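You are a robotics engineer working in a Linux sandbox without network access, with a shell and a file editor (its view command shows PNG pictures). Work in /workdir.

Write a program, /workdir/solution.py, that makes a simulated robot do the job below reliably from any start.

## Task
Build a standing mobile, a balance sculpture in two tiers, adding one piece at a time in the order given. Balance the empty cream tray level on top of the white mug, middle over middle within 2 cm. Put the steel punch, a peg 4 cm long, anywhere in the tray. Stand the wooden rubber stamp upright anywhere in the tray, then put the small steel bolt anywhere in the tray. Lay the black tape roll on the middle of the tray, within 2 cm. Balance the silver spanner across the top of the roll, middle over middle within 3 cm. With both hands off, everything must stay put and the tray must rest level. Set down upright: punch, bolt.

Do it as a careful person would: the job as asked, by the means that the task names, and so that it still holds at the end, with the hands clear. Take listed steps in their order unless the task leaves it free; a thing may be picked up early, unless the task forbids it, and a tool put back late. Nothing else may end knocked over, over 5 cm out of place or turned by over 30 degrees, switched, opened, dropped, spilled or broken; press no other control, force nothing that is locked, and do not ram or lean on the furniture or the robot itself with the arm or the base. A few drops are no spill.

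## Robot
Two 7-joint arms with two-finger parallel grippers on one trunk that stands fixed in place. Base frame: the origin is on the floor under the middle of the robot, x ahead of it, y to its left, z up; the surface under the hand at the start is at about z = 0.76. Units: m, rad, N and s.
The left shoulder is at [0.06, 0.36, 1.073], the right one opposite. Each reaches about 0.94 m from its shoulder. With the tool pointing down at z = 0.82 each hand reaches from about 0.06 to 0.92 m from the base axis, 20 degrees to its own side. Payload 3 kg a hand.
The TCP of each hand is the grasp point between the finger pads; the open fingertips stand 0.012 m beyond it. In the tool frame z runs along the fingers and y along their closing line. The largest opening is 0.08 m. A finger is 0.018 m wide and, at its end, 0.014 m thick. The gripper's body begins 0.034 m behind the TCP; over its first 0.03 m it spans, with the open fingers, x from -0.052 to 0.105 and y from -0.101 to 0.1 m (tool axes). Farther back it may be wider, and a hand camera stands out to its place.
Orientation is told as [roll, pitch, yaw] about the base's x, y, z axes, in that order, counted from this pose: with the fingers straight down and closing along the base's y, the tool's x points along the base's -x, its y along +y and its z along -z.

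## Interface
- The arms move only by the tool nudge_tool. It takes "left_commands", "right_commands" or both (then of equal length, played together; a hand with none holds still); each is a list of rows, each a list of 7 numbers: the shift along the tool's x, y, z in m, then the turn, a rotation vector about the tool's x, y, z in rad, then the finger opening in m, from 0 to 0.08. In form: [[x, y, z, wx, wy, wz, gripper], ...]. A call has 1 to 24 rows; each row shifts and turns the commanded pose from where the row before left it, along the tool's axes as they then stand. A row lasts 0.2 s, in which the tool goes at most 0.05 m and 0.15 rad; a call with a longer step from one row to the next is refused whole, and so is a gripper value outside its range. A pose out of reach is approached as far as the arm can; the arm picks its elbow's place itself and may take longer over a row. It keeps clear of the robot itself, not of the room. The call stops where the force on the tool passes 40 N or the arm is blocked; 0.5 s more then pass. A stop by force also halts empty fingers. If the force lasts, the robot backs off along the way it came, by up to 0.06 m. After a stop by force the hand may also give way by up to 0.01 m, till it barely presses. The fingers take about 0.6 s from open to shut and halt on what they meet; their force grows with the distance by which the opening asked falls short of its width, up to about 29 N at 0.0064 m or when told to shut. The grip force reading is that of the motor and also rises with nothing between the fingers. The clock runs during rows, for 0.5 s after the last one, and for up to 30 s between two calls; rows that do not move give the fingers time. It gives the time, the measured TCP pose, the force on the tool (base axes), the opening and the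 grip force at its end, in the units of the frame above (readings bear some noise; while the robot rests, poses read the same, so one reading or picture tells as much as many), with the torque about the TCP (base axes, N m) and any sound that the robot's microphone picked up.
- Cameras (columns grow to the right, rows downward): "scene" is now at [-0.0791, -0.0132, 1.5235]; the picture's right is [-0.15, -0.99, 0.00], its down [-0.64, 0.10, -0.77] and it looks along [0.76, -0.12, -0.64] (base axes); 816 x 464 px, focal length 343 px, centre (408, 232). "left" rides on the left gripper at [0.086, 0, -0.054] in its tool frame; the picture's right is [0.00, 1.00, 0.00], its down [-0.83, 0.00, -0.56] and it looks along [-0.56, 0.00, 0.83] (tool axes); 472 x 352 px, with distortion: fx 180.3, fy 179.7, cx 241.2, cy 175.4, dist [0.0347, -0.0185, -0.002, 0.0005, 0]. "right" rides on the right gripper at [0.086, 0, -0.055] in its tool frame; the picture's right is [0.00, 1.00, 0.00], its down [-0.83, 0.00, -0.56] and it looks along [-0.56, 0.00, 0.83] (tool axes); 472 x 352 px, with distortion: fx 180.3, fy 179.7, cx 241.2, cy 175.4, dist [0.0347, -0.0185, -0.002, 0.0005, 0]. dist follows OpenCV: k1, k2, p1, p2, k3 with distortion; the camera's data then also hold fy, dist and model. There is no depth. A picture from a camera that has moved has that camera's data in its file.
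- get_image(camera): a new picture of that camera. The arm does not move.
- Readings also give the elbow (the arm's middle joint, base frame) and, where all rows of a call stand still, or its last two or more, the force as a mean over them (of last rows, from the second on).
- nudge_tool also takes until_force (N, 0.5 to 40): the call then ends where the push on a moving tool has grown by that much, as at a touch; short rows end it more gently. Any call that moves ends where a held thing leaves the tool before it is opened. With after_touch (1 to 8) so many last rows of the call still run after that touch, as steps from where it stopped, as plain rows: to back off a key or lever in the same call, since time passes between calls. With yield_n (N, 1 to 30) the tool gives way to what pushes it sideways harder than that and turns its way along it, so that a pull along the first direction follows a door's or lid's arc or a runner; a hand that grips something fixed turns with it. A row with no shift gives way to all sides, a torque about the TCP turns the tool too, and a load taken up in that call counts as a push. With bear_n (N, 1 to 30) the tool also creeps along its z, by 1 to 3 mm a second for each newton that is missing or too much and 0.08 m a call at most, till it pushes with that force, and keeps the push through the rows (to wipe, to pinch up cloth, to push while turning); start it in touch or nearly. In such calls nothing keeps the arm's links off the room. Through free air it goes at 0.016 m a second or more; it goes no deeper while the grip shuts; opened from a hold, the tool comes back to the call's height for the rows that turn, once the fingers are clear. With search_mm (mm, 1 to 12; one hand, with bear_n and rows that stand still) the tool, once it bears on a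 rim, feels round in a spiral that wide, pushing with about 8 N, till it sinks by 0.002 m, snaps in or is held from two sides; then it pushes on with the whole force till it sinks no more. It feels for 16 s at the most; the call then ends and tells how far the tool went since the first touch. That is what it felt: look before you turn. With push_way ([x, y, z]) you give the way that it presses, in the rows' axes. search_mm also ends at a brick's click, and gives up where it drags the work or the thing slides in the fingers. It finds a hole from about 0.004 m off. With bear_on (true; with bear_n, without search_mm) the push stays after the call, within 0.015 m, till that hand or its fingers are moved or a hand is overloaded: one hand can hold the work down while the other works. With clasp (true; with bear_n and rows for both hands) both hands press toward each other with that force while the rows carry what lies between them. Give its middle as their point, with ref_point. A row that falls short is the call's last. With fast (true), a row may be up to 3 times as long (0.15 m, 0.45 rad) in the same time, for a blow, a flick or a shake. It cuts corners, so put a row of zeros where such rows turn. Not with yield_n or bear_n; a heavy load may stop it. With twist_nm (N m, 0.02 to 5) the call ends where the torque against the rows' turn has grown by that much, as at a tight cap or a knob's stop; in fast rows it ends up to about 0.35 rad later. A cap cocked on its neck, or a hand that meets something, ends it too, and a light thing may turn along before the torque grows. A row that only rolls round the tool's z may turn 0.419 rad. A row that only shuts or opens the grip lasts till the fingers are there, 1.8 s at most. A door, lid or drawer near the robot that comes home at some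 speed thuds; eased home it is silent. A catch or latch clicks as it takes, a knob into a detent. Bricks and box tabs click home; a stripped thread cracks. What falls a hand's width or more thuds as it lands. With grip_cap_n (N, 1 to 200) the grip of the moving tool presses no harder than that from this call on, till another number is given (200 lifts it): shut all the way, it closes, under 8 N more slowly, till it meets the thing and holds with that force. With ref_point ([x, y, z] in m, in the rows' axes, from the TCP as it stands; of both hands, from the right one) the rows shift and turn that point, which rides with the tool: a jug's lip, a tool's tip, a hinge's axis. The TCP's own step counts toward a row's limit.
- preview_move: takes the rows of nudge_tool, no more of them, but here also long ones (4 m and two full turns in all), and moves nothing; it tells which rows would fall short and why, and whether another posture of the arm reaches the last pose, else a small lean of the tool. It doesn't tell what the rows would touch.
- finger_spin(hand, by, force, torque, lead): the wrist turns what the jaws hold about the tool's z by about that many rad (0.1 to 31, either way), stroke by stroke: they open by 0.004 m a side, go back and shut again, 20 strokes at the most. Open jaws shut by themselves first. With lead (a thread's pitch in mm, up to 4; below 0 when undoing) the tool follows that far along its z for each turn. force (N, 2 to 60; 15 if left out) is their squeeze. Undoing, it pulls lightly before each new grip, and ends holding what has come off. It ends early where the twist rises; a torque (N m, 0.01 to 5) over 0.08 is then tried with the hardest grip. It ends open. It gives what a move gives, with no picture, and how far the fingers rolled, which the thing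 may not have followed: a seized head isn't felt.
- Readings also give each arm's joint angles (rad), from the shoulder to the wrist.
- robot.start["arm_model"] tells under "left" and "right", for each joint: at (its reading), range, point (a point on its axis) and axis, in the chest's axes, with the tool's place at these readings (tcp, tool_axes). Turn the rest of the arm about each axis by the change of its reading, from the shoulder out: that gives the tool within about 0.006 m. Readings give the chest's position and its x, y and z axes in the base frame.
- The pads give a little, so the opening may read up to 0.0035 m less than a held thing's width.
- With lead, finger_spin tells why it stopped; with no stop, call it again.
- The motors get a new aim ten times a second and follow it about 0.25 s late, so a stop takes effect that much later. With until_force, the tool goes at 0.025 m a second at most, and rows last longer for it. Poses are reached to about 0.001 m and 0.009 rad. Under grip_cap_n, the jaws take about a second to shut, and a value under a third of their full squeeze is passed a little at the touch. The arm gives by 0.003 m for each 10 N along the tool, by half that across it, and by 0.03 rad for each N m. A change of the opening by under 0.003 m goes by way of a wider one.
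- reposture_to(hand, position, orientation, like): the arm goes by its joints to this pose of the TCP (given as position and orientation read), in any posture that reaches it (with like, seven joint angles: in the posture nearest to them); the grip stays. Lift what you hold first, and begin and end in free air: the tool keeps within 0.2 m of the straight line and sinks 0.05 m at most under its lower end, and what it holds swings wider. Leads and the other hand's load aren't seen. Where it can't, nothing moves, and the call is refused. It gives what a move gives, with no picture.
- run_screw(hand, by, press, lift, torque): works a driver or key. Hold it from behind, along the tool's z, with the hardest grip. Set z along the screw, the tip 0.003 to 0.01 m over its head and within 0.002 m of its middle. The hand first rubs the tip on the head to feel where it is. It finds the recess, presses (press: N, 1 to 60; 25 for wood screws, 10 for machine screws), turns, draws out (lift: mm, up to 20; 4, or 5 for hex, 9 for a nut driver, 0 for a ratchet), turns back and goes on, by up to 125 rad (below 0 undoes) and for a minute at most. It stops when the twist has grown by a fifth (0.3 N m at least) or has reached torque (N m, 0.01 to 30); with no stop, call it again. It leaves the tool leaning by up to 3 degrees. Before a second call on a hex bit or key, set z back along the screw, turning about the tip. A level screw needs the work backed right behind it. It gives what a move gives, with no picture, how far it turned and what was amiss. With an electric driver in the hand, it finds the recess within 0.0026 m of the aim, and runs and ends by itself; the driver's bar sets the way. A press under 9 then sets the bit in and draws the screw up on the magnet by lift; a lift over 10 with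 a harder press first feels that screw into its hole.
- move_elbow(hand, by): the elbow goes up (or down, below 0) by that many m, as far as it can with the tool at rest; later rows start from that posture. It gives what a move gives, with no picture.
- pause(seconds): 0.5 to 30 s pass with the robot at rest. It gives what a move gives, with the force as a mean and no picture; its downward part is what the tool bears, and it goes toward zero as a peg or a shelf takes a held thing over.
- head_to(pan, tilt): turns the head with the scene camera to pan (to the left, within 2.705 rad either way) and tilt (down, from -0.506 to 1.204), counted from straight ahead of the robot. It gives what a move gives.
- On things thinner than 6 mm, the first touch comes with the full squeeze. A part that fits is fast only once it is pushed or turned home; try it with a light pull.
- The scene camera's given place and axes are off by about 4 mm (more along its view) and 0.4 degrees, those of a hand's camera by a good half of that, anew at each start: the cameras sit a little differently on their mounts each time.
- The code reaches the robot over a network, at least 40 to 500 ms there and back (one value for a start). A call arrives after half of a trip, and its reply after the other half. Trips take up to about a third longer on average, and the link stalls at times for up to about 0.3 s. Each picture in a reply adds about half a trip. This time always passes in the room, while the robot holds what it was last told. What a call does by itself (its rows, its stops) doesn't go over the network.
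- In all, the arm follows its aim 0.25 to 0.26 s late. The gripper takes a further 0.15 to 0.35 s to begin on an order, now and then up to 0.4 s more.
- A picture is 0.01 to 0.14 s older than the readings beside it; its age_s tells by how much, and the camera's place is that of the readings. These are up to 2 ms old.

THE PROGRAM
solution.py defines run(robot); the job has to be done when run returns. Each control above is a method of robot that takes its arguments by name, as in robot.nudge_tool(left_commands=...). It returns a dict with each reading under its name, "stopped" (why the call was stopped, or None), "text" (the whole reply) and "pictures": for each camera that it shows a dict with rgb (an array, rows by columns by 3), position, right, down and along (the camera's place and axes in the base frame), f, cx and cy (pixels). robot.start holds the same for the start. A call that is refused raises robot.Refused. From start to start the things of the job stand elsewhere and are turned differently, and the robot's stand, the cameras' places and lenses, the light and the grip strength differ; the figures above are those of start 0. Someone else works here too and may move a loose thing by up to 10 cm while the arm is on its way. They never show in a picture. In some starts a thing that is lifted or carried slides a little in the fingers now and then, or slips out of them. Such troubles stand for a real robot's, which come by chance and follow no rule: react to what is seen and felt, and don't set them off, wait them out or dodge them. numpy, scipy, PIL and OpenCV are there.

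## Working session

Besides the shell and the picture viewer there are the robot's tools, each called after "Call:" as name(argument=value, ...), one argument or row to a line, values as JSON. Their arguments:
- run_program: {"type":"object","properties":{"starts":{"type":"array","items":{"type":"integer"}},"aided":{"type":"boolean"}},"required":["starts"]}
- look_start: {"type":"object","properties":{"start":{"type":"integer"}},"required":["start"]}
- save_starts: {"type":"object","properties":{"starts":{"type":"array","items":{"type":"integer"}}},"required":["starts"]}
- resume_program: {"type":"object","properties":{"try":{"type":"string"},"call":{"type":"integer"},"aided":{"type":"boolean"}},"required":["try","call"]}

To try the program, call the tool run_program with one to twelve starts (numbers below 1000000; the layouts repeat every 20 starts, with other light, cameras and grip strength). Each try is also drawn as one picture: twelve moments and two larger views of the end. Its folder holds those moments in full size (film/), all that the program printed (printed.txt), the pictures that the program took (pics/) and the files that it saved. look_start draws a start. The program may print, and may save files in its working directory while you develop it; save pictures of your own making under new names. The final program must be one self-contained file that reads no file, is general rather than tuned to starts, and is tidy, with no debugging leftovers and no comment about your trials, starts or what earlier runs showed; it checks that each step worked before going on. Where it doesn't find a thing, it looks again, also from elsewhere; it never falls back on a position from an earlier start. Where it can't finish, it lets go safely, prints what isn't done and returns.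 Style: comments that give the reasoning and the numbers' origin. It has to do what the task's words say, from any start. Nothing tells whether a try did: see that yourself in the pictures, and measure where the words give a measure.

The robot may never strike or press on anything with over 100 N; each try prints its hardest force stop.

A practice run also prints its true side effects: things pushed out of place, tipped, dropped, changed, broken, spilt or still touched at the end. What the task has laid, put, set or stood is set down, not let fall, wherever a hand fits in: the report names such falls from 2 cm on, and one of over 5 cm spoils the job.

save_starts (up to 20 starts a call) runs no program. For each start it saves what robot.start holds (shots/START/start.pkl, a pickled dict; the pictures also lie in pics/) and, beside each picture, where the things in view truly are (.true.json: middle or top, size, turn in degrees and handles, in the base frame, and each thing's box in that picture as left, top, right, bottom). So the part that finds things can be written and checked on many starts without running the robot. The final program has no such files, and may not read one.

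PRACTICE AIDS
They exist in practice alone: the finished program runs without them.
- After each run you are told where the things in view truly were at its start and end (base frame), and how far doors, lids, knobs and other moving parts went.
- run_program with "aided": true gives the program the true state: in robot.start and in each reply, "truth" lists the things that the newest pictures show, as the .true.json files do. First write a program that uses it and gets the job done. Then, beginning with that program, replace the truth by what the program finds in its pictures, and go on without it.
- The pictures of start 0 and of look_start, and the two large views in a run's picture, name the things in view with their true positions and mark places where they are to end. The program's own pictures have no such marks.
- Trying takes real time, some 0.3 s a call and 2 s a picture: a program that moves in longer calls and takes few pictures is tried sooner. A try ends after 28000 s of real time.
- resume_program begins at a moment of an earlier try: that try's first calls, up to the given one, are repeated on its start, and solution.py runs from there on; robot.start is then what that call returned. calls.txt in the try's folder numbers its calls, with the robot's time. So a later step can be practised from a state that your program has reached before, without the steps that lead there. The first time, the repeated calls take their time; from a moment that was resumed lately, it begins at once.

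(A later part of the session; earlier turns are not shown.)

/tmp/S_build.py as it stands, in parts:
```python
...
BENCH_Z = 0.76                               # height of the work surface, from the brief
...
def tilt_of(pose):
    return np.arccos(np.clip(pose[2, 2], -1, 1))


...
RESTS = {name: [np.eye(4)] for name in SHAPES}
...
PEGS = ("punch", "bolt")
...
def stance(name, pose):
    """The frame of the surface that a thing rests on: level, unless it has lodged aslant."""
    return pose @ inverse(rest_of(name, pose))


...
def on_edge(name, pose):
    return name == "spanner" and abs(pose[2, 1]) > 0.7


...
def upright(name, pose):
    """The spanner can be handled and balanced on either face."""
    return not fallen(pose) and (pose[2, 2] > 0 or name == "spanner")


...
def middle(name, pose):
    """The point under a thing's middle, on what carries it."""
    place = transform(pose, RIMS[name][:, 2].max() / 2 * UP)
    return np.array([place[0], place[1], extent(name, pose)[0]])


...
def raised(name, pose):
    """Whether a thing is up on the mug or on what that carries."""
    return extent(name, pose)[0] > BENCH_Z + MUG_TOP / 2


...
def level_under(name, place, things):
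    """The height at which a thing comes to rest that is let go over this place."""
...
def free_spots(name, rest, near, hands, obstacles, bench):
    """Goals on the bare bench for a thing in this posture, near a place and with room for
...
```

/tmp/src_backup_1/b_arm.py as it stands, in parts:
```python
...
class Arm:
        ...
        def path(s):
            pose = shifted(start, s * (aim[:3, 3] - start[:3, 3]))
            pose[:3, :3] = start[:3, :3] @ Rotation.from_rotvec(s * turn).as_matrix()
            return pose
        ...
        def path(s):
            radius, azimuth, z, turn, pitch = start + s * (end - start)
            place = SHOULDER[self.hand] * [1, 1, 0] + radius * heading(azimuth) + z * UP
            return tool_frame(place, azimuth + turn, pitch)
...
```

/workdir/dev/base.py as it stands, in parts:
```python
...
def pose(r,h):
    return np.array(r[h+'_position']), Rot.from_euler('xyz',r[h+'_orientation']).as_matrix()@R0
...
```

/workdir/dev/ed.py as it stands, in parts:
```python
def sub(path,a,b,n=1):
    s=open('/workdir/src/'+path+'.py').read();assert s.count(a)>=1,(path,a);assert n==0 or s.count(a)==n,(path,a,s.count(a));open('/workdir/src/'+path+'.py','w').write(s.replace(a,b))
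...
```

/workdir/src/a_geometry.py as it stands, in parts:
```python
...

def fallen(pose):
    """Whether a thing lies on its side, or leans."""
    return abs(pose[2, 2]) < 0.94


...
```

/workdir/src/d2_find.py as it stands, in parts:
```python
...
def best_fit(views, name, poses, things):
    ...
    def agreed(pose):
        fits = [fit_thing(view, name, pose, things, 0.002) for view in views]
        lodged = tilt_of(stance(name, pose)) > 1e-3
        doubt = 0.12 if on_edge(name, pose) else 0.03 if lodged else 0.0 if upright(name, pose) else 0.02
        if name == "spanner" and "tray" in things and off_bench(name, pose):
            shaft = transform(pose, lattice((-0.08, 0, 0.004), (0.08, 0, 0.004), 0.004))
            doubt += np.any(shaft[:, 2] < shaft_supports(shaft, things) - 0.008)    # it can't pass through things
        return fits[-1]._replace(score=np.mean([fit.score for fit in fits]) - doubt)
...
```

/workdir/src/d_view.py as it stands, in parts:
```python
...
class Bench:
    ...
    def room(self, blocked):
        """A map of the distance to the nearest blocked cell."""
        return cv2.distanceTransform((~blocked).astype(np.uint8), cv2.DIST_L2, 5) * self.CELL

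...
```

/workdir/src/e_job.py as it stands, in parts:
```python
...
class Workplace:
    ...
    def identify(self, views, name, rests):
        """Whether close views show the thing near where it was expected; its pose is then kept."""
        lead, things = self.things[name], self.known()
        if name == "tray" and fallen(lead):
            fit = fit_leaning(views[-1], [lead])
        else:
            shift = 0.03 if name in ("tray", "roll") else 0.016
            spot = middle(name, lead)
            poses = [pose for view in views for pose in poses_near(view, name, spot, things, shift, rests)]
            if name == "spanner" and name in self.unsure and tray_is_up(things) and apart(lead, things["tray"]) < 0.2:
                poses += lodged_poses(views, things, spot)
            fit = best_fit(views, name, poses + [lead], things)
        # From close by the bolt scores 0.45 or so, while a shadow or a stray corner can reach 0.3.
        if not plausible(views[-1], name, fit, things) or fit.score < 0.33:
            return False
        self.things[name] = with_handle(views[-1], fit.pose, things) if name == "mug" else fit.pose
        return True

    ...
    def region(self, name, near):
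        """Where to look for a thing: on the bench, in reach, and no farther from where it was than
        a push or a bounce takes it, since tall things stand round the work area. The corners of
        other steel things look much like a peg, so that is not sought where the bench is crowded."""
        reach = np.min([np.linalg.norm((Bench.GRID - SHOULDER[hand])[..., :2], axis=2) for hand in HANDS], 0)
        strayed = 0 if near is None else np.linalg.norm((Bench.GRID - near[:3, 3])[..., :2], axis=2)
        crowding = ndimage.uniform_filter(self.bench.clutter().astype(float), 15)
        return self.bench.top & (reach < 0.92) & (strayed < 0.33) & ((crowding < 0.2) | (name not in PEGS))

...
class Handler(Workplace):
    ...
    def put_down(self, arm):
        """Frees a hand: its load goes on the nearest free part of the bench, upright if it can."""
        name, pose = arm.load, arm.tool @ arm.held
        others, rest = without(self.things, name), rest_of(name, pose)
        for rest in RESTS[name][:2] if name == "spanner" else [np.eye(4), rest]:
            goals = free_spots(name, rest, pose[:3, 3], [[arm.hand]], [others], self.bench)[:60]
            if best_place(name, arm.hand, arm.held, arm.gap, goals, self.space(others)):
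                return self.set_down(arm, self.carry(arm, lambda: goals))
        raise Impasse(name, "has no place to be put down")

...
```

```bash
cd /workdir; cat src/c_plan.py; cat /tmp/l1.txt | tail -3
```

```text
# --------------------------------------------------------------------------------------
# Planning: which hand takes a thing, how, by which route, and where it is set down.
# --------------------------------------------------------------------------------------

# height: of the TCP along the thing's own axis; width: of the part between the pads, as the
# fingers read it; play: by which they are wider on the way in; skews and shifts: of the hand
# against a thing that has fallen over.
Hold = namedtuple("Hold", "height width play skews shifts", defaults=(0.023, (0.0,), (0.0,)))
HOLDS = {
    "tray": Hold(0.019, 0.004),     # the wall, fingertips 3 mm over the floor
    "mug": Hold(0.086, 0.004),      # the wall
    "punch": Hold(0.028, 0.009),    # the shank, above the foot
    "stamp": Hold(0.055, 0.024),    # the knob's widest part
    "bolt": Hold(0.021, 0.007),     # the shank, above the head
    "roll": Hold(0.034, 0.019),     # the wall: the roll is wider than the hand
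    "spanner": Hold(0.0042, 0.013),  # the shaft's middle
}
# For a propped spanner's upper end, the deepest first. Its ring is 21 mm wide, its jaws 29.
END_HOLDS = [Hold(0.0042, 0.025, 0.03, shifts=(shift,)) for shift in (0.072, 0.079, 0.085)]
# Squeezed with 2.5 N, the round ring is a hinge that lets the spanner (0.5 N) hang within
# 0.25 rad of plumb. The tip of its jaws is RING_TO_TIP from there.
RING_HOLD, HINGE_SQUEEZE, RING_TO_TIP = Hold(0.0042, 0.020, shifts=(-0.0765,)), 2.5, 0.1625
# How high each is carried over the bench: just so that it falls clear of the fingers should it slip out.
LIFT = {"tray": 0.025, "punch": 0.028, "stamp": 0.031, "bolt": 0.022, "roll": 0.030, "spanner": 0.018}
LET_GO = 0.012      # the fingers open by this much to let go: 5 mm of play on each side
SCANT = 0.003       # the clearance that has to do where a thing is hemmed in
ENOUGH = 0.008      # least clearance planned for: sight is good to about 3 mm, the arm to 2
PLENTY = 0.025      # more clearance than this earns nothing
BERTH = 0.018       # kept beside and over things in passing
ALOFT = 0.105       # an empty hand travels this high: over the mug, wherever that may be
# The hand's pitch. Upright fingers first; a leaning hand reaches farther, or past a tall
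# neighbour. To stand a fallen thing up, it leans as far as the bench allows, first one way
# and then the other.
UPRIGHT, LEANING, RIGHTING = (0.0,), (-0.55, -0.3, 0.25, 0.45, 0.65), (-0.55, 0.85)

Goal = namedtuple("Goal", "pose any_yaw cost", defaults=(0.0,))
Move = namedtuple("Move", "score hand hold pick place")


def tip_depth(pitch):
    """How far the fingertips' lowest corner is under the TCP."""
    return 0.012 * np.cos(pitch) + 0.009 * abs(np.sin(pitch))


def makeshift_holds(name, pose):
    """Holds for getting a thing out of a tight spot: with little play, the spanner off its middle,
    and what has fallen over askew (the closing pads turn it straight), by its foot, or end to end."""
    hold = HOLDS[name]
    holds = [hold._replace(play=LET_GO)]
    if name == "spanner":
        holds += [holds[0]._replace(shifts=(-shift, shift)) for shift in (0.015, 0.03)]
    elif fallen(pose) and name != "tray":
        foot, length = np.vstack(SHAPES[name].parts[0]), RIMS[name][:, 2].max()
        across = transform(pose, foot) @ unit(np.cross(UP, pose[:3, 2]))
        holds += [hold._replace(skews=(-0.5, -0.25, 0.25, 0.5)),
                  Hold(foot[:, 2].mean(), np.ptp(across) - 0.001, LET_GO + 0.002, (-0.15, 0.0, 0.15))]
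        if name in PEGS:
            holds.append(Hold(length / 2, length, LET_GO + 0.002, (1.42, 1.57, 1.72), (-0.005, 0.0, 0.005)))
    return holds


def grasps(name, pose, hold, pitch):
    """The tool poses that hold a thing."""
    hub, own = transform(pose, hold.height * UP), yaw_of(pose)
    if name == "spanner" and not propped(name, pose):
        # Fingertips 1 mm over the bench, or as far under a slanting shaft as the pads are wide.
        hub[2] += tip_depth(pitch) - 0.0032 - 0.009 * abs(pose[2, 0])
    hub[2] = max(hub[2], extent(name, pose)[0] + tip_depth(pitch) + 0.001)
    if name == "tray":      # the middle of a long wall, the shortest lever, unless that lies aslant
        half, way = (0.093, own + np.pi / 2) if abs(pose[2, 1]) < 0.2 else (0.108, own)
        spots = [(side * half * heading(way), way + flip) for side in (-1, 1) for flip in (-np.pi / 2, np.pi / 2)]
    elif name in ("roll", "mug"):       # round the wall, with either finger inside, but not at the handle
        radius, angles = (0.0478, TURNS) if name == "roll" else (0.0376, own + TURNS[4:-3])
        spots = [(radius * heading(angle), angle + side) for angle in angles for side in (-np.pi / 2, np.pi / 2)]
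    elif name == "spanner":
        way = -pose[:3, 0] if propped(name, pose) and pose[2, 0] < 0 else pose[:3, 0]
        spots = [(shift * way, own + flip) for shift in hold.shifts for flip in (0, np.pi)]
    elif fallen(pose):
        yaws = [np.arctan2(pose[1, 2], pose[0, 2]) + skew + flip for skew in hold.skews for flip in (0, np.pi)]
        spots = [(shift * heading(yaw), yaw) for yaw in yaws for shift in hold.shifts]
    else:                   # shanks and knob are round
        spots = [(0, yaw + own * (name == "stamp")) for yaw in TURNS]
    tools = [tool_frame(hub + offset, yaw, pitch) for offset, yaw in spots]
    if not fallen(pose):
        return tools
    # A leaning tray, or the stamp's block on its narrow end, may be in the way of the hand's body.
    own_points, body = transform(pose, RIMS[name]), hand_boxes(0.0)[:2]
    return [tool for tool in tools if box_distance(transform(inverse(tool), own_points), body) > SCANT]


def set_downs(name, goal, held):
    """The tool poses that bring a thing, held at this pose in the tool frame, to the goal.
    Where the bench keeps the hand from pitching far enough, a peg is set down on its
    foot's edge: it tips over only from 0.45 rad on, so from 0.3 it rights itself."""
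    up = held[:3, :3] @ goal.pose[2, :3]
    wanted, level = np.arctan2(up[0], -up[2]), extent(name, goal.pose)[0]
    for pitch in wanted - np.sign(wanted) * np.arange(0, 0.1 if name == "spanner" else 0.31, 0.03):
        tool = tool_frame((0, 0, 0), 0, pitch)
        thing = tool @ held
        z = max(level - extent(name, thing)[0], BENCH_Z + tip_depth(pitch))
        tool = shifted(tool, [-thing[0, 3], -thing[1, 3], z])
        if -0.6 < pitch < 1.3 and body_height(tool) > 0.004:
            turn = goal.pose[:3, :3] @ thing[:3, :3].T
            yaws = TURNS if goal.any_yaw else [np.arctan2(turn[1, 0] - turn[0, 1], turn[0, 0] + turn[1, 1])]
            return [frame(goal.pose[:3, 3] * [1, 1, 0], yaw) @ tool for yaw in yaws]
    return []


class Space:
    """Rates tool poses among some things. mishaps: (hand, tool pose) pairs that went wrong;
    least: the clearance that a pose must have."""

    def __init__(self, things, bench, mishaps, least):
        self.points, self.bench, self.mishaps, self.least = obstacle_points(things), bench, mishaps, least
        self.clutter, self.known = bench.clutter(), {}
        self.body = hand_points(0.0)

    def rate(self, hand, tools, opening):
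        """A score for each pose, about its clearance in m; -inf if it can't be used."""
        keys = [(hand, opening, (np.round(tool[:3], 3) + 0.0).tobytes()) for tool in tools]
        fresh = [k for k, key in enumerate(keys) if key not in self.known]
        if fresh:
            poses = np.array([tools[k] for k in fresh])
            reachable, span, twist, wrist, elbow = arm_posture(hand, poses)
            reachable &= arm_posture(hand, poses + frame(0.1 * UP) - np.eye(4))[0]     # and the way in
            for i, k in enumerate(fresh):
                self.known[keys[k]] = -np.inf
                if not reachable[i]:
                    continue
                room = min(hand_clearance(poses[i], opening, self.points),
                           link_clearance(wrist[i], elbow[i], self.points) - 0.01)
                if room >= self.least:
                    self.known[keys[k]] = min(room, PLENTY) - self.strain(hand, poses[i], span[i], twist[i])
        return np.array([self.known[key] for key in keys])

    def strain(self, hand, tool, span, twist):
        """What a pose loses for a stretched arm, a wrist near its stop, a leaning hand, a hand
        low over clutter, or a mishap there; scaled to compare with m of clearance. A second
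        mishap rules it out."""
        body = transform(tool, self.body)
        body = body[self.bench.at(self.clutter, body)]
        over_clutter = np.clip(BENCH_Z + 0.07 - body[:, 2], 0, 0.03).sum()
        mishaps = sum(other == hand and apart(tool, pose) < 0.04 and np.linalg.norm(turn_between(tool, pose)) < 0.4
                      for other, pose in self.mishaps)
        return (0.15 * max(span - 0.66, 0) + 0.15 * max(0.31 - span, 0) + 0.0005 * abs(twist + 0.4)
                + 0.012 * abs(pitch_of(tool)) + min(0.1 * over_clutter, 0.03) + (0, 0.02, np.inf)[min(mishaps, 2)])


def best_place(name, hand, held, width, goals, space, like=None):
    """The best (score, tool pose) for setting down a thing that is held, or None. like: a
    pose to stay with, unless another is clearly better."""
    options = [(tool, goal.cost) for goal in goals for tool in set_downs(name, goal, held)]
    if not options:
        return None
    tools, costs = zip(*options)
    scores = space.rate(hand, tools, width + LET_GO) - costs
    if like is not None:
        scores -= [0.03 * min(abs(wrap(yaw_of(tool) - yaw_of(like))) + 10 * apart(tool, like), 0.3) for tool in tools]
    k = int(np.argmax(scores))
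    return (scores[k], tools[k]) if np.isfinite(scores[k]) else None


def picks(name, pose, space, pitches, holds=None):
    """The usable grasps as (score, hand, hold, tool pose), best first."""
    found = []
    for hold in holds or [HOLDS[name]]:
        tools = [tool for pitch in pitches for tool in grasps(name, pose, hold, pitch)]
        found += [(score, hand, hold, tool) for hand in HANDS
                  for score, tool in zip(space.rate(hand, tools, hold.width + hold.play), tools) if np.isfinite(score)]
    return sorted(found, key=lambda pick: -pick[0])


def best_move(name, pose, options, goals, space):
    """The best way to take a thing by one of these picks to one of the goals, or None."""
    best = None
    for score, hand, hold, tool in options:
        if best and score * 1.2 + 0.2 * PLENTY <= best.score:
            break
        place = best_place(name, hand, inverse(tool) @ pose, hold.width, goals, space)
        if place:
            # The tighter end counts most; a shorter turn of the wrist breaks ties.
            turn = abs(wrap(yaw_of(place[1]) - yaw_of(tool)))
            total = min(score, place[0]) + 0.2 * (score + place[0]) - 0.0003 * turn
            if not best or total > best.score:
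                best = Move(total, hand, hold, tool, place[1])
    return best


def direct_move(name, pose, goals, space, pitches):
    return best_move(name, pose, picks(name, pose, space, pitches), goals, space)


def swing(start, end):
    """The tool poses that raise the spanner by its ring, about the tip of its jaws, till it hangs.
    start: the grasp; end: the same over the jaws. The hand leans against the swing, so that
    leaning the other way takes the spanner past plumb."""
    way, yaw = unit(end[:3, 3] - start[:3, 3]), yaw_of(start)
    lean = -0.55 * np.sign(heading(yaw) @ way)
    tools = [tool_frame(end[:3, 3] + RING_TO_TIP * (np.sin(angle) * UP - np.cos(angle) * way),
                        yaw, lean * min(angle / 1.2, 1)) for angle in np.linspace(0, 1.4, 15)]
    return tools + [shifted(tools[-1], 0.015 * UP)]


def turning(pose, space):
    """The move that turns the spanner over, end over end, where it lies on the bench; or None."""
    from_edge = space.bench.at(space.bench.room(~space.bench.top), transform(pose, RIMS["spanner"])).min()
    if off_bench("spanner", pose) or from_edge < 0.01:
        return None
    moves = []
    for _, hand, hold, pick in picks("spanner", pose, space, UPRIGHT, [RING_HOLD]):
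        place = shifted(pick, RING_TO_TIP * pose[:3, 0])
        score = space.rate(hand, swing(pick, place)[::3] + swing(place, pick)[::3], hold.width + LET_GO).min()
        moves += [Move(score, hand, hold, pick, place)] if np.isfinite(score) else []
    return max(moves, key=lambda move: move.score, default=None)


def goals_on_tray(name, things):
    """Where a piece may go, given what stands on the mug so far.

    The tray (120 g) tips when the common weight leaves the mug's rim, 39 mm from the
    middle. The roll needs the inner 57.5 mm, so the punch (45 g) stands just outside that,
    at one end, and draws the weight 22 mm off; the stamp (30 g) at the other end draws
    it back. The bolt (10 g) goes beside the punch, where the tall stamp is out of the
    hand's way. The spanner lies across the tray, so that it points at neither."""
    tray = things["tray"]
    floor = frame(tray[:3, 3] + TRAY_FLOOR * UP, yaw_of(tray))
    if name == "punch":
        return [Goal(floor @ frame((end * 0.080, 0, 0)), True) for end in (-1, 1)]
    end = np.sign(transform(inverse(floor), things["punch"][:3, 3])[0])
    if name == "stamp":     # midway between the roll's place and the wall
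        return [Goal(floor @ frame((-end * 0.082, 0, 0), yaw), False) for yaw in (-np.pi / 2, np.pi / 2)]
    if name == "bolt":
        return [Goal(floor @ frame((end * 0.060, side * 0.056, 0)), True) for side in (-1, 1)]
    if name == "roll":
        return [Goal(floor, True)]
    top = things["roll"][:3, 3] + (ROLL_TOP - SHAFT_UNDER) * UP
    face = RESTS[name][int(things[name][2, 2] < 0)]
    return [Goal(frame(top, yaw_of(tray) + side * np.pi / 2 + skew) @ face, False, 0.01 * abs(skew))
            for side in (-1, 1) for skew in (0, -0.4, 0.4)]


def goals_of(name, things):
    """Where a thing may go in the sculpture. The tray is best with a long side toward the roll and
    the spanner, which then needn't pass over the other pieces, and with both ends in easy reach."""
    if name != "tray":
        return goals_on_tray(name, things)
    top = things["mug"][:3, 3] + MUG_TOP * UP
    traffic = unit((things["roll"][:3, 3] + things["spanner"][:3, 3] - 2 * top) * [1, 1, 0])

    def cost(yaw):
        radii = [min(np.linalg.norm((top + end * heading(yaw) - SHOULDER[hand])[:2]) for hand in HANDS)
                 for end in (-0.082, 0.082)]
        return 0.008 * abs(traffic @ heading(yaw)) + 0.2 * (max(max(radii) - 0.72, 0) + max(0.36 - min(radii), 0))
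    return [Goal(frame(top, yaw), False, cost(yaw)) for yaw in TURNS]


def free_spots(name, rest, near, hands, obstacles, bench):
    """Goals on the bare bench for a thing in this posture, near a place and with room for
    a hand round them, best first. hands: groups of hands; one of each must reach there.
    obstacles: sets of things to keep away from."""
    from_things = np.min([bench.room(bench.covered_by(things)) for things in obstacles], 0)
    from_rest = np.minimum(bench.room(bench.clutter()), bench.room(~bench.top) - 0.03)
    spots = Bench.GRID[::6, ::6].reshape(-1, 3)
    for group in hands:
        radii = [np.linalg.norm((spots - SHOULDER[hand])[:, :2], axis=1) for hand in group]
        spots = spots[np.any([(radius > 0.37) & (radius < 0.78) for radius in radii], 0)] if group else spots[:0]
    # A long or fallen thing has to point a way that suits the hand; the others may point anywhere.
    pointed = name in ("tray", "spanner") or fallen(rest)
    corners = transform(rest, RIMS[name])
    footprint = lattice(corners.min(0) * [1, 1, 0], corners.max(0) * [1, 1, 0], 0.02)
    goals = []
    for yaw in TURNS[::3] if pointed else [0]:
        points = spots[:, None] + transform(frame(yaw=yaw), footprint)
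        room, margin = bench.at(from_things, points).min(1), bench.at(from_rest, points).min(1)
        costs = (np.linalg.norm((spots - near)[:, :2], axis=1) + 4 * np.maximum(0.11 - room, 0)
                 + 2 * np.maximum(0.06 - margin, 0))
        goals += [Goal(frame(spots[k], yaw) @ rest, not pointed, 0.02 * costs[k])
                  for k in np.flatnonzero((room > 0.025) & (margin > 0.015))]
    return sorted(goals, key=lambda goal: goal.cost)


def route(arm, aim, things, bench):
    """Tool poses from above where the hand is to above the aim, over everything on the way.
    A load is kept low and over the bench, and round things rather than over them where a
    wider or tighter arc does that: a slip is then a short fall on bare bench."""
    relief, from_edge = bench.relief(things, BERTH), bench.room(~bench.top)
    body = hand_points(arm.opening)
    if arm.load:
        # The smaller copies of its edges fill its underside: the mug would fit between the tray's.
        load = np.vstack([RIMS[arm.load][::3] * (scale, scale, 1) for scale in (1, 0.6, 0.2)])
        body = np.vstack([body, transform(arm.held, load)])
    lift = LIFT.get(arm.load, ALOFT)
    berth = BERTH * (2 if arm.load == "tray" else 1)    # the hand's camera can't see the tray sag
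    under_link = np.array([0.06 * (heading(angle) - UP) for angle in TURNS[::4]])
    best = None
    for bulge in (0, -0.06, 0.06, -0.13, 0.13) if arm.load else (0,):
        tools = arm.arc_to(aim, bulge)
        reachable, _, _, wrist, elbow = arm_posture(arm.hand, tools)
        if bulge and not reachable.all():
            continue
        points = body @ tools[:, :3, :3].transpose(0, 2, 1) + tools[:, None, :3, 3]
        swept = np.cumsum(np.r_[0, np.linalg.norm(np.diff(points[..., :2], axis=0), axis=2).mean(1)])
        points = np.hstack([points] + [(wrist + share * (elbow - wrist))[:, None] + under_link for share in (0, 0.3)])
        floor = bench.at(relief, points)
        lacking = np.maximum(floor + berth * (floor > 0), lift) + BENCH_Z - points[..., 2]
        needs = tools[:, 2, 3] + lacking.max(1)
        heights = np.max(needs - 2.5 * np.abs(swept - swept[:, None]), axis=1)      # climbs of 68 degrees
        tools[:, 2, 3] = heights if arm.load else np.maximum(heights, tools[:, 2, 3])
        centres = (tools @ arm.held if arm.load else tools)[:, :3, 3]
        risk = 0.03 + centres[:, 2] - BENCH_Z + 6 * np.maximum(0.06 - bench.at(from_edge, centres), 0)
        cost = np.sum(risk[1:] * np.linalg.norm(np.diff(centres, axis=0), axis=1))
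        if not best or cost < best[0]:
            best = cost, tools
    return best[1]


def hover_height(name, pose):
    """The TCP's height for a good look at the whole of a thing."""
    low, high = extent(name, pose)
    return max(high + 0.085, low + (0.17 if name == "tray" else ALOFT + 0.016))


def vantages(name, things, z, space, arms):
    """Places at the height z for a close look at a thing, as (hand, tool pose, camera's
    place), best first: little of it hidden, room round the hand, and a short way there."""
    pose, found = things[name], []
    base, outline = middle(name, pose), transform(pose, RIMS[name][::4])
    for arm in arms.values():
        tools = [tool_frame(base + (z + extra - base[2]) * (np.tan(pitch) * heading(yaw) + UP), yaw, pitch)
                 for yaw in TURNS[::2] for pitch in (0, -0.35, 0.35) for extra in (0, 0.06)]
        for tool, score in zip(tools, space.rate(arm.hand, tools, WIDE_OPEN)):
            if np.isfinite(score):
                eye = (tool @ arm.camera)[:3, 3]
                hidden = screen(eye, name, pose, things)(outline).mean()
                if propped(name, pose):     # seen along its length, it is a mere mirror of the bench
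                    hidden += 1 - abs(unit(eye - pose[:3, 3]) @ pose[:3, 2])
                way = apart(tool, arm.tool) + 0.1 * abs(wrap(yaw_of(tool) - yaw_of(arm.tool)))
                found.append((score - 0.05 * hidden - 0.01 * way - 0.1 * (tool[2, 3] - z), arm.hand, tool, eye))
    return [entry[1:] for entry in sorted(found, key=lambda entry: -entry[0])]


21 tt 55 z -23 err [-2  1  1] tilt 123 sc 0.51 seen 0.86 | other  37s
23 tt 58 z -20 err [1 1 1] tilt  58 sc 0.51 seen 0.82 | other  35s
24 tt 62 z -17 err [0 0 3] tilt 117 sc 0.54 seen 0.82 | other  45s
```

```bash
cd /workdir; cat dev/ed.py dev/off.py dev/data.py dev/lg.sh; cat src/x_aided.py; ls runs | tail -30; df -h /workdir /tmp | tail -2
```

```text
def sub(path,a,b,n=1):
    s=open('/workdir/src/'+path+'.py').read();assert s.count(a)>=1,(path,a);assert n==0 or s.count(a)==n,(path,a,s.count(a));open('/workdir/src/'+path+'.py','w').write(s.replace(a,b))
def span(path,a,b,new):
    """replaces from a up to (not including) b"""
    s=open('/workdir/src/'+path+'.py').read();assert s.count(a)==1,(path,a,s.count(a));i=s.index(a);j=s.index(b,i+1);open('/workdir/src/'+path+'.py','w').write(s[:i]+new+s[j:])
G,V,F,A,P,J='a_geometry','d_view','d2_find','b_arm','c_plan','e_job'
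from data import *
np.set_printoptions(precision=3,suppress=True,linewidth=150)
class Stop(Exception): pass
def job_at(run,idx):
    """A job without a robot, knowing what it knew at that picture."""
    L=load(run)
    class R: pass
    r=R();r.start=dict(L[0]['read'],pictures={e['cam']:pic(e) for e in L[:3]})
    r.get_image=lambda camera: r.start;job=S.Job(r)
    for e in L[3:idx+1]:
        if e['cam']!='scene' or True: job.bench.add(view(e))
    for a in job.arms.values(): a.read(L[idx]['read'])
    job.things=dict(L[idx]['things']);job.L=L
    def transfer(name,move,goals): print('transfer',name,move.hand,round(move.score,3),move.pick[:3,3],np.degrees(S.yaw_of(move.pick)).round(),round(S.pitch_of(move.pick),2),'->',move.place[:3,3],np.degrees(S.yaw_of(move.place)).round(),round(S.pitch_of(move.place),2))
    job.transfer=transfer
    return job
import sys,pickle,cv2,glob,os,numpy as np
sys.path.insert(0,'/workdir/dev')
from mont import mont
import types
def build(parts=('a_geometry','d_view','d2_find','b_arm','c_plan','e_job','x_aided')):
    m=types.ModuleType('S');src=''.join(open(f'/workdir/src/{p}.py').read() for p in parts)
    open('/tmp/S_build.py','w').write(src);exec(compile(src,'/tmp/S_build.py','exec'),m.__dict__);return m
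S=build()
RUNS=sorted(os.path.basename(os.path.dirname(p)) for p in glob.glob('/workdir/runs/*/log.pkl'))
def pic(e): return dict(e['pic'],rgb=img(e))
def load(run,mount=True):
    L=pickle.load(open(f'/workdir/runs/{run}/log.pkl','rb'))
    for cam in ('left','right') if mount else ():
        e=[e for e in L if e['cam']==cam][0];m=S.camera_on_hand(pic(e),arm_of(e))
        for e in L:
            if e['cam']==cam: e['mount']=m
    return L
def img(e): return cv2.imdecode(e['pic']['rgb'],1)
class A: pass
def arm_of(e):
    if e['cam']=='scene': return None
    a=A();h=e['cam'];r=e['read'];ro,pi,ya=r[h+'_orientation']
    a.tool=S.frame(r[h+'_position'],ya,pi,ro)@S.FINGERS_DOWN;a.gap=r[h+'_finger_gap'];a.hand=h;a.camera=e.get('mount');return a
def view(e):
    p=dict(e['pic']);p['rgb']=img(e);a=arm_of(e);return S.View(p,a.tool@a.camera if a else S.camera_pose(p),a)
def truth(e): return S.true_poses(e['truth'])
def crop(v,pts,size=300,margin=8,over=None,gain=1.0):
    px=v.project(pts);px=px[px[:,0]>-900];lo=px.min(0)-margin;hi=px.max(0)+margin;c=(lo+hi)/2;h=(hi-lo).max()/2;k=size/(2*h)
    M=np.array([[k,0,size/2-k*c[0]],[0,k,size/2-k*c[1]]])
    im=cv2.warpAffine(np.clip(v.rgb[:,:,::-1]*gain,0,255).astype(np.uint8),M,(size,size),flags=cv2.INTER_CUBIC)
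    for col,q in (over or []):
        for x,y in q@M[:,:2].T+M[:,2]: cv2.circle(im,(int(round(x*4)),int(round(y*4))),4,col,-1,cv2.LINE_AA,2)
    return im
#!/bin/bash
# lg.sh RUN...: the short log
for r in "$@"; do echo "== $r"; grep -v "^\[[0-9]\{1,2\}\] find .* tt 0$" /workdir/runs/$r/log.txt | grep -v "let go\|^   \[[0-9]*\] \['stopped in row [0-9]* ([a-z]* hand): the held" | sed -e 's/  */ /g; s/\[ /[/g; s/ \]/]/g; s/ pitch -\?0.00//g; s/score //; s/ true tilt/ tt/; s/Looking again: /! /; s/-0\. /0 /g; s/\. / /g; s/\.\]/]/' | cut -c1-${W:-150}; done


import pickle, io, contextlib, time, traceback, sys
TRUE_NAMES={'sample tray':'tray','mug':'mug','spare punch':'punch','rubber stamp':'stamp','cover bolt':'bolt','duct tape':'roll','spanner':'spanner'}
def true_poses(truth):
    out={}
    for t in truth or []:
        if 'centre' not in t or t['name'] not in TRUE_NAMES: continue
        n=TRUE_NAMES[t['name']];yaw=np.radians(t['yaw']);c=np.array(t['centre'])
        c[2]-=t['size'][2]/2
        if n=='spanner': c[2]+=0.0005
        if abs(c[2]-0.76)<0.0011: c[2]=0.76
        if n=='mug': c-=0.019*heading(yaw)
        if n=='tray': yaw+=np.pi/2
        if n=='bolt': yaw+=np.pi/6
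        out[n]=(frame(c,yaw),t['tilt'])
    return out
class Tap:
    """Records pictures with truth."""
    def __init__(s,robot):
        s.robot=robot;s.start=robot.start if len(robot.start.get('pictures') or {})==3 else dict(robot.start,pictures={c:robot.get_image(camera=c)['pictures'][c] for c in('scene','left','right')});s.Refused=robot.Refused;s.log=[];s.last=robot.start;s.tag='start';s.n=0;s.job=None;s.truth={};s.hook=None
        for c,p in s.start['pictures'].items(): s.keep(c,p,robot.start)
    def keep(s,c,p,r):
        s.log.append(dict(cam=c,tag=s.tag,n=s.n,things=dict(s.job.things) if s.job else {},pic={k:(v if k!='rgb' else cv2.imencode('.png',np.asarray(v))[1]) for k,v in p.items()},truth=r.get('truth'),read={k:v for k,v in s.last.items() if k not in('pictures','truth','text')}))
    def __getattr__(s,name):
        f=getattr(s.robot,name)
        def call(**kw):
            if s.hook and name=='nudge_tool':
                r=s.hook(s,f,kw)
            else: r=f(**kw)
            s.n+=1
            if 'time' in r: s.last=r
            if name=='get_image':
                fr=sys._getframe(1);names=[]
                while fr and len(names)<4:
                    if fr.f_code.co_name not in('w','<listcomp>','look','step','work'): names.append(fr.f_code.co_name+(':'+fr.f_locals['name'] if isinstance(fr.f_locals.get('name'),str) and not names else ''))
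                    fr=fr.f_back
                s.tag=' '.join(names[:2])
            for c,p in (r.get('pictures') or {}).items(): s.keep(c,p,r)
            extra=[l for l in r['text'].split('\n') if l.startswith(('heard','stopped')) and 'as much as was asked' not in l]
            if name!='get_image' and extra: print('   [%d] %s'%(s.n,[l[:70] for l in extra]))
            if r.get('truth'): s.truth.update(true_poses(r['truth']));s.raw=r['truth']
            return r
        return call
    def save(s): pickle.dump(s.log,open('log.pkl','wb'))
def traced(cls):
    def err(job,n):
        T=job.robot.truth
        if n not in T or n not in job.things: return ''
        p=job.things[n];t,tilt=T[n];c=transform(p,RIMS[n][:,2].max()/2*UP);tc=t[:3,3]+RIMS[n][:,2].max()/2*UP
        return 'at %s tilt %.0f | err %s true tilt %s'%(np.round(middle(n,p),3),np.degrees(tilt_of(p)),np.round((c-tc)*1000),tilt)
    def wrap_(m):
        f=getattr(cls,m)
        def w(self,*a,**k):
            n=a[0] if isinstance(a[0],str) else a[0].load
            i0=len(self.robot.log)
            if m=='grip': print('[%d] take %s %s score %.3f pick %s yaw %.0f pitch %.2f -> %s yaw %.0f pitch %.2f'%(self.robot.n,n,a[1].hand,a[1].score,np.round(a[1].pick[:3,3],3),np.degrees(yaw_of(a[1].pick)),pitch_of(a[1].pick),np.round(a[1].place[:3,3],3),np.degrees(yaw_of(a[1].place)),pitch_of(a[1].place)))
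            if m in('topple','put_down'): print('[%d] %s %s'%(self.robot.n,m,n))
            if m=='let_go': print('   let go, %.1f mm over plan, gap %.4f'%((a[0].tool[2,3]-self.aim[1][2,3])*1000,a[0].gap))
            r=f(self,*a,**k)
            if m in('find','set_down'): print('[%d] %s %s pics %d-%d %s%s'%(self.robot.n,m,n,i0,len(self.robot.log)-1,err(self,n),' unsure %s'%self.unsure if self.unsure and m!='find' else ''))
            return r
        setattr(cls,m,w)
    for m in ('find','grip','set_down','topple','put_down','let_go'): wrap_(m)
    h=cls.turn_over
    def turn_over(self,m): print('[%d] turn_over %s %.3f %s'%(self.robot.n,m.hand,m.score,np.round(m.pick[:3,3],3)));h(self,m)
    cls.turn_over=turn_over
    g=cls.note
    def note(self,t):
        a=self.arms[self.aim[0]];print('   [%d] pic %d hand at %s'%(self.robot.n,len(self.robot.log)-1,np.round(a.tool[:3,3],3)));g(self,t)
    cls.note=note
def dev_run(robot,hook=None,before=None):
    traced(Job)
    tap,buf=Tap(robot),io.StringIO();tap.hook=hook
    try:
        with contextlib.redirect_stdout(buf):
            job=tap.job=Job(tap)
            try:
                if before: before(job)
                job.work()
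            except Exception: print('CRASH',traceback.format_exc())
            job.withdraw();print('LEFT',job.to_do(),'cpu %.0f'%time.process_time())
    finally:
        tap.save();open('log.txt','w').write(buf.getvalue())
        print('\n'.join(l[:80] for l in buf.getvalue().split('\n') if l.startswith(('Stuck','CRASH','LEFT')))[-300:],'troubles',buf.getvalue().count('Looking'))
run=dev_run
027_start144
027_start145
027_start146
027_start147
027_start148
027_start149
027_start150
027_start151
028_start149
029_start149
030_start149
031_start152
031_start153
031_start154
031_start155
031_start156
031_start157
031_start158
031_start159
031_start160
031_start161
031_start162
031_start163
032_start154
033_start60
033_start61
033_start62
033_start63
033_start64
033_start65
/dev/vda        252G  7.1G   75G   9% /
/dev/vda        252G  7.1G   75G   9% /
```

```bash
cd /workdir; cp -r src /tmp/src_backup_10; cd dev; cat > /tmp/e1.py <<'EOF'
import sys; sys.path.insert(0,'/workdir/dev')
from ed import *
sub(G,'''def fallen(pose):''','''def lodged(name, pose):
    return tilt_of(stance(name, pose)) > 1e-3


def fallen(pose):''')
sub(F,'''        lodged = tilt_of(stance(name, pose)) > 1e-3
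        doubt = 0.12 if on_edge(name, pose) else 0.03 if lodged else 0.0 if upright(name, pose) else 0.02''',
'''        doubt = 0.12 if on_edge(name, pose) else 0.03 if lodged(name, pose) else 0.0 if upright(name, pose) else 0.02''')
sub(J,'''            spot = middle(name, lead)
''','''            spot = middle(name, lead)
            if lodged(name, lead):      # its lowest point isn't on a surface that it could lie on
                spot[2] = level_under(name, spot, things) if raised(name, lead) else BENCH_Z
''')
sub(J,'''        for rest in RESTS[name][:2] if name == "spanner" else [np.eye(4), rest]:
            goals = free_spots(name, rest, pose[:3, 3], [[arm.hand]], [others], self.bench)[:60]
''','''        for rest, count in itertools.product(RESTS[name][:2] if name == "spanner" else [np.eye(4), rest], (60, 400)):
            goals = free_spots(name, rest, pose[:3, 3], [[arm.hand]], [others], self.bench)[:count]
''')
sub(J,'''        return self.bench.top & (reach < 0.92) & (strayed < 0.33) & ((crowding < 0.2) | (name not in PEGS))''',
'''        on_bench = self.bench.room(self.bench.top) < 0.012      # its edge is known to about 10 mm
        return on_bench & (reach < 0.92) & (strayed < 0.33) & ((crowding < 0.2) | (name not in PEGS))''')
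EOF
python /tmp/e1.py; cd ..; ./build.sh src/x_aided.py; awk 'length>120' src/{a_geometry,d_view,d2_find,b_arm,c_plan,e_job}.py
```

```text
(no output)
```

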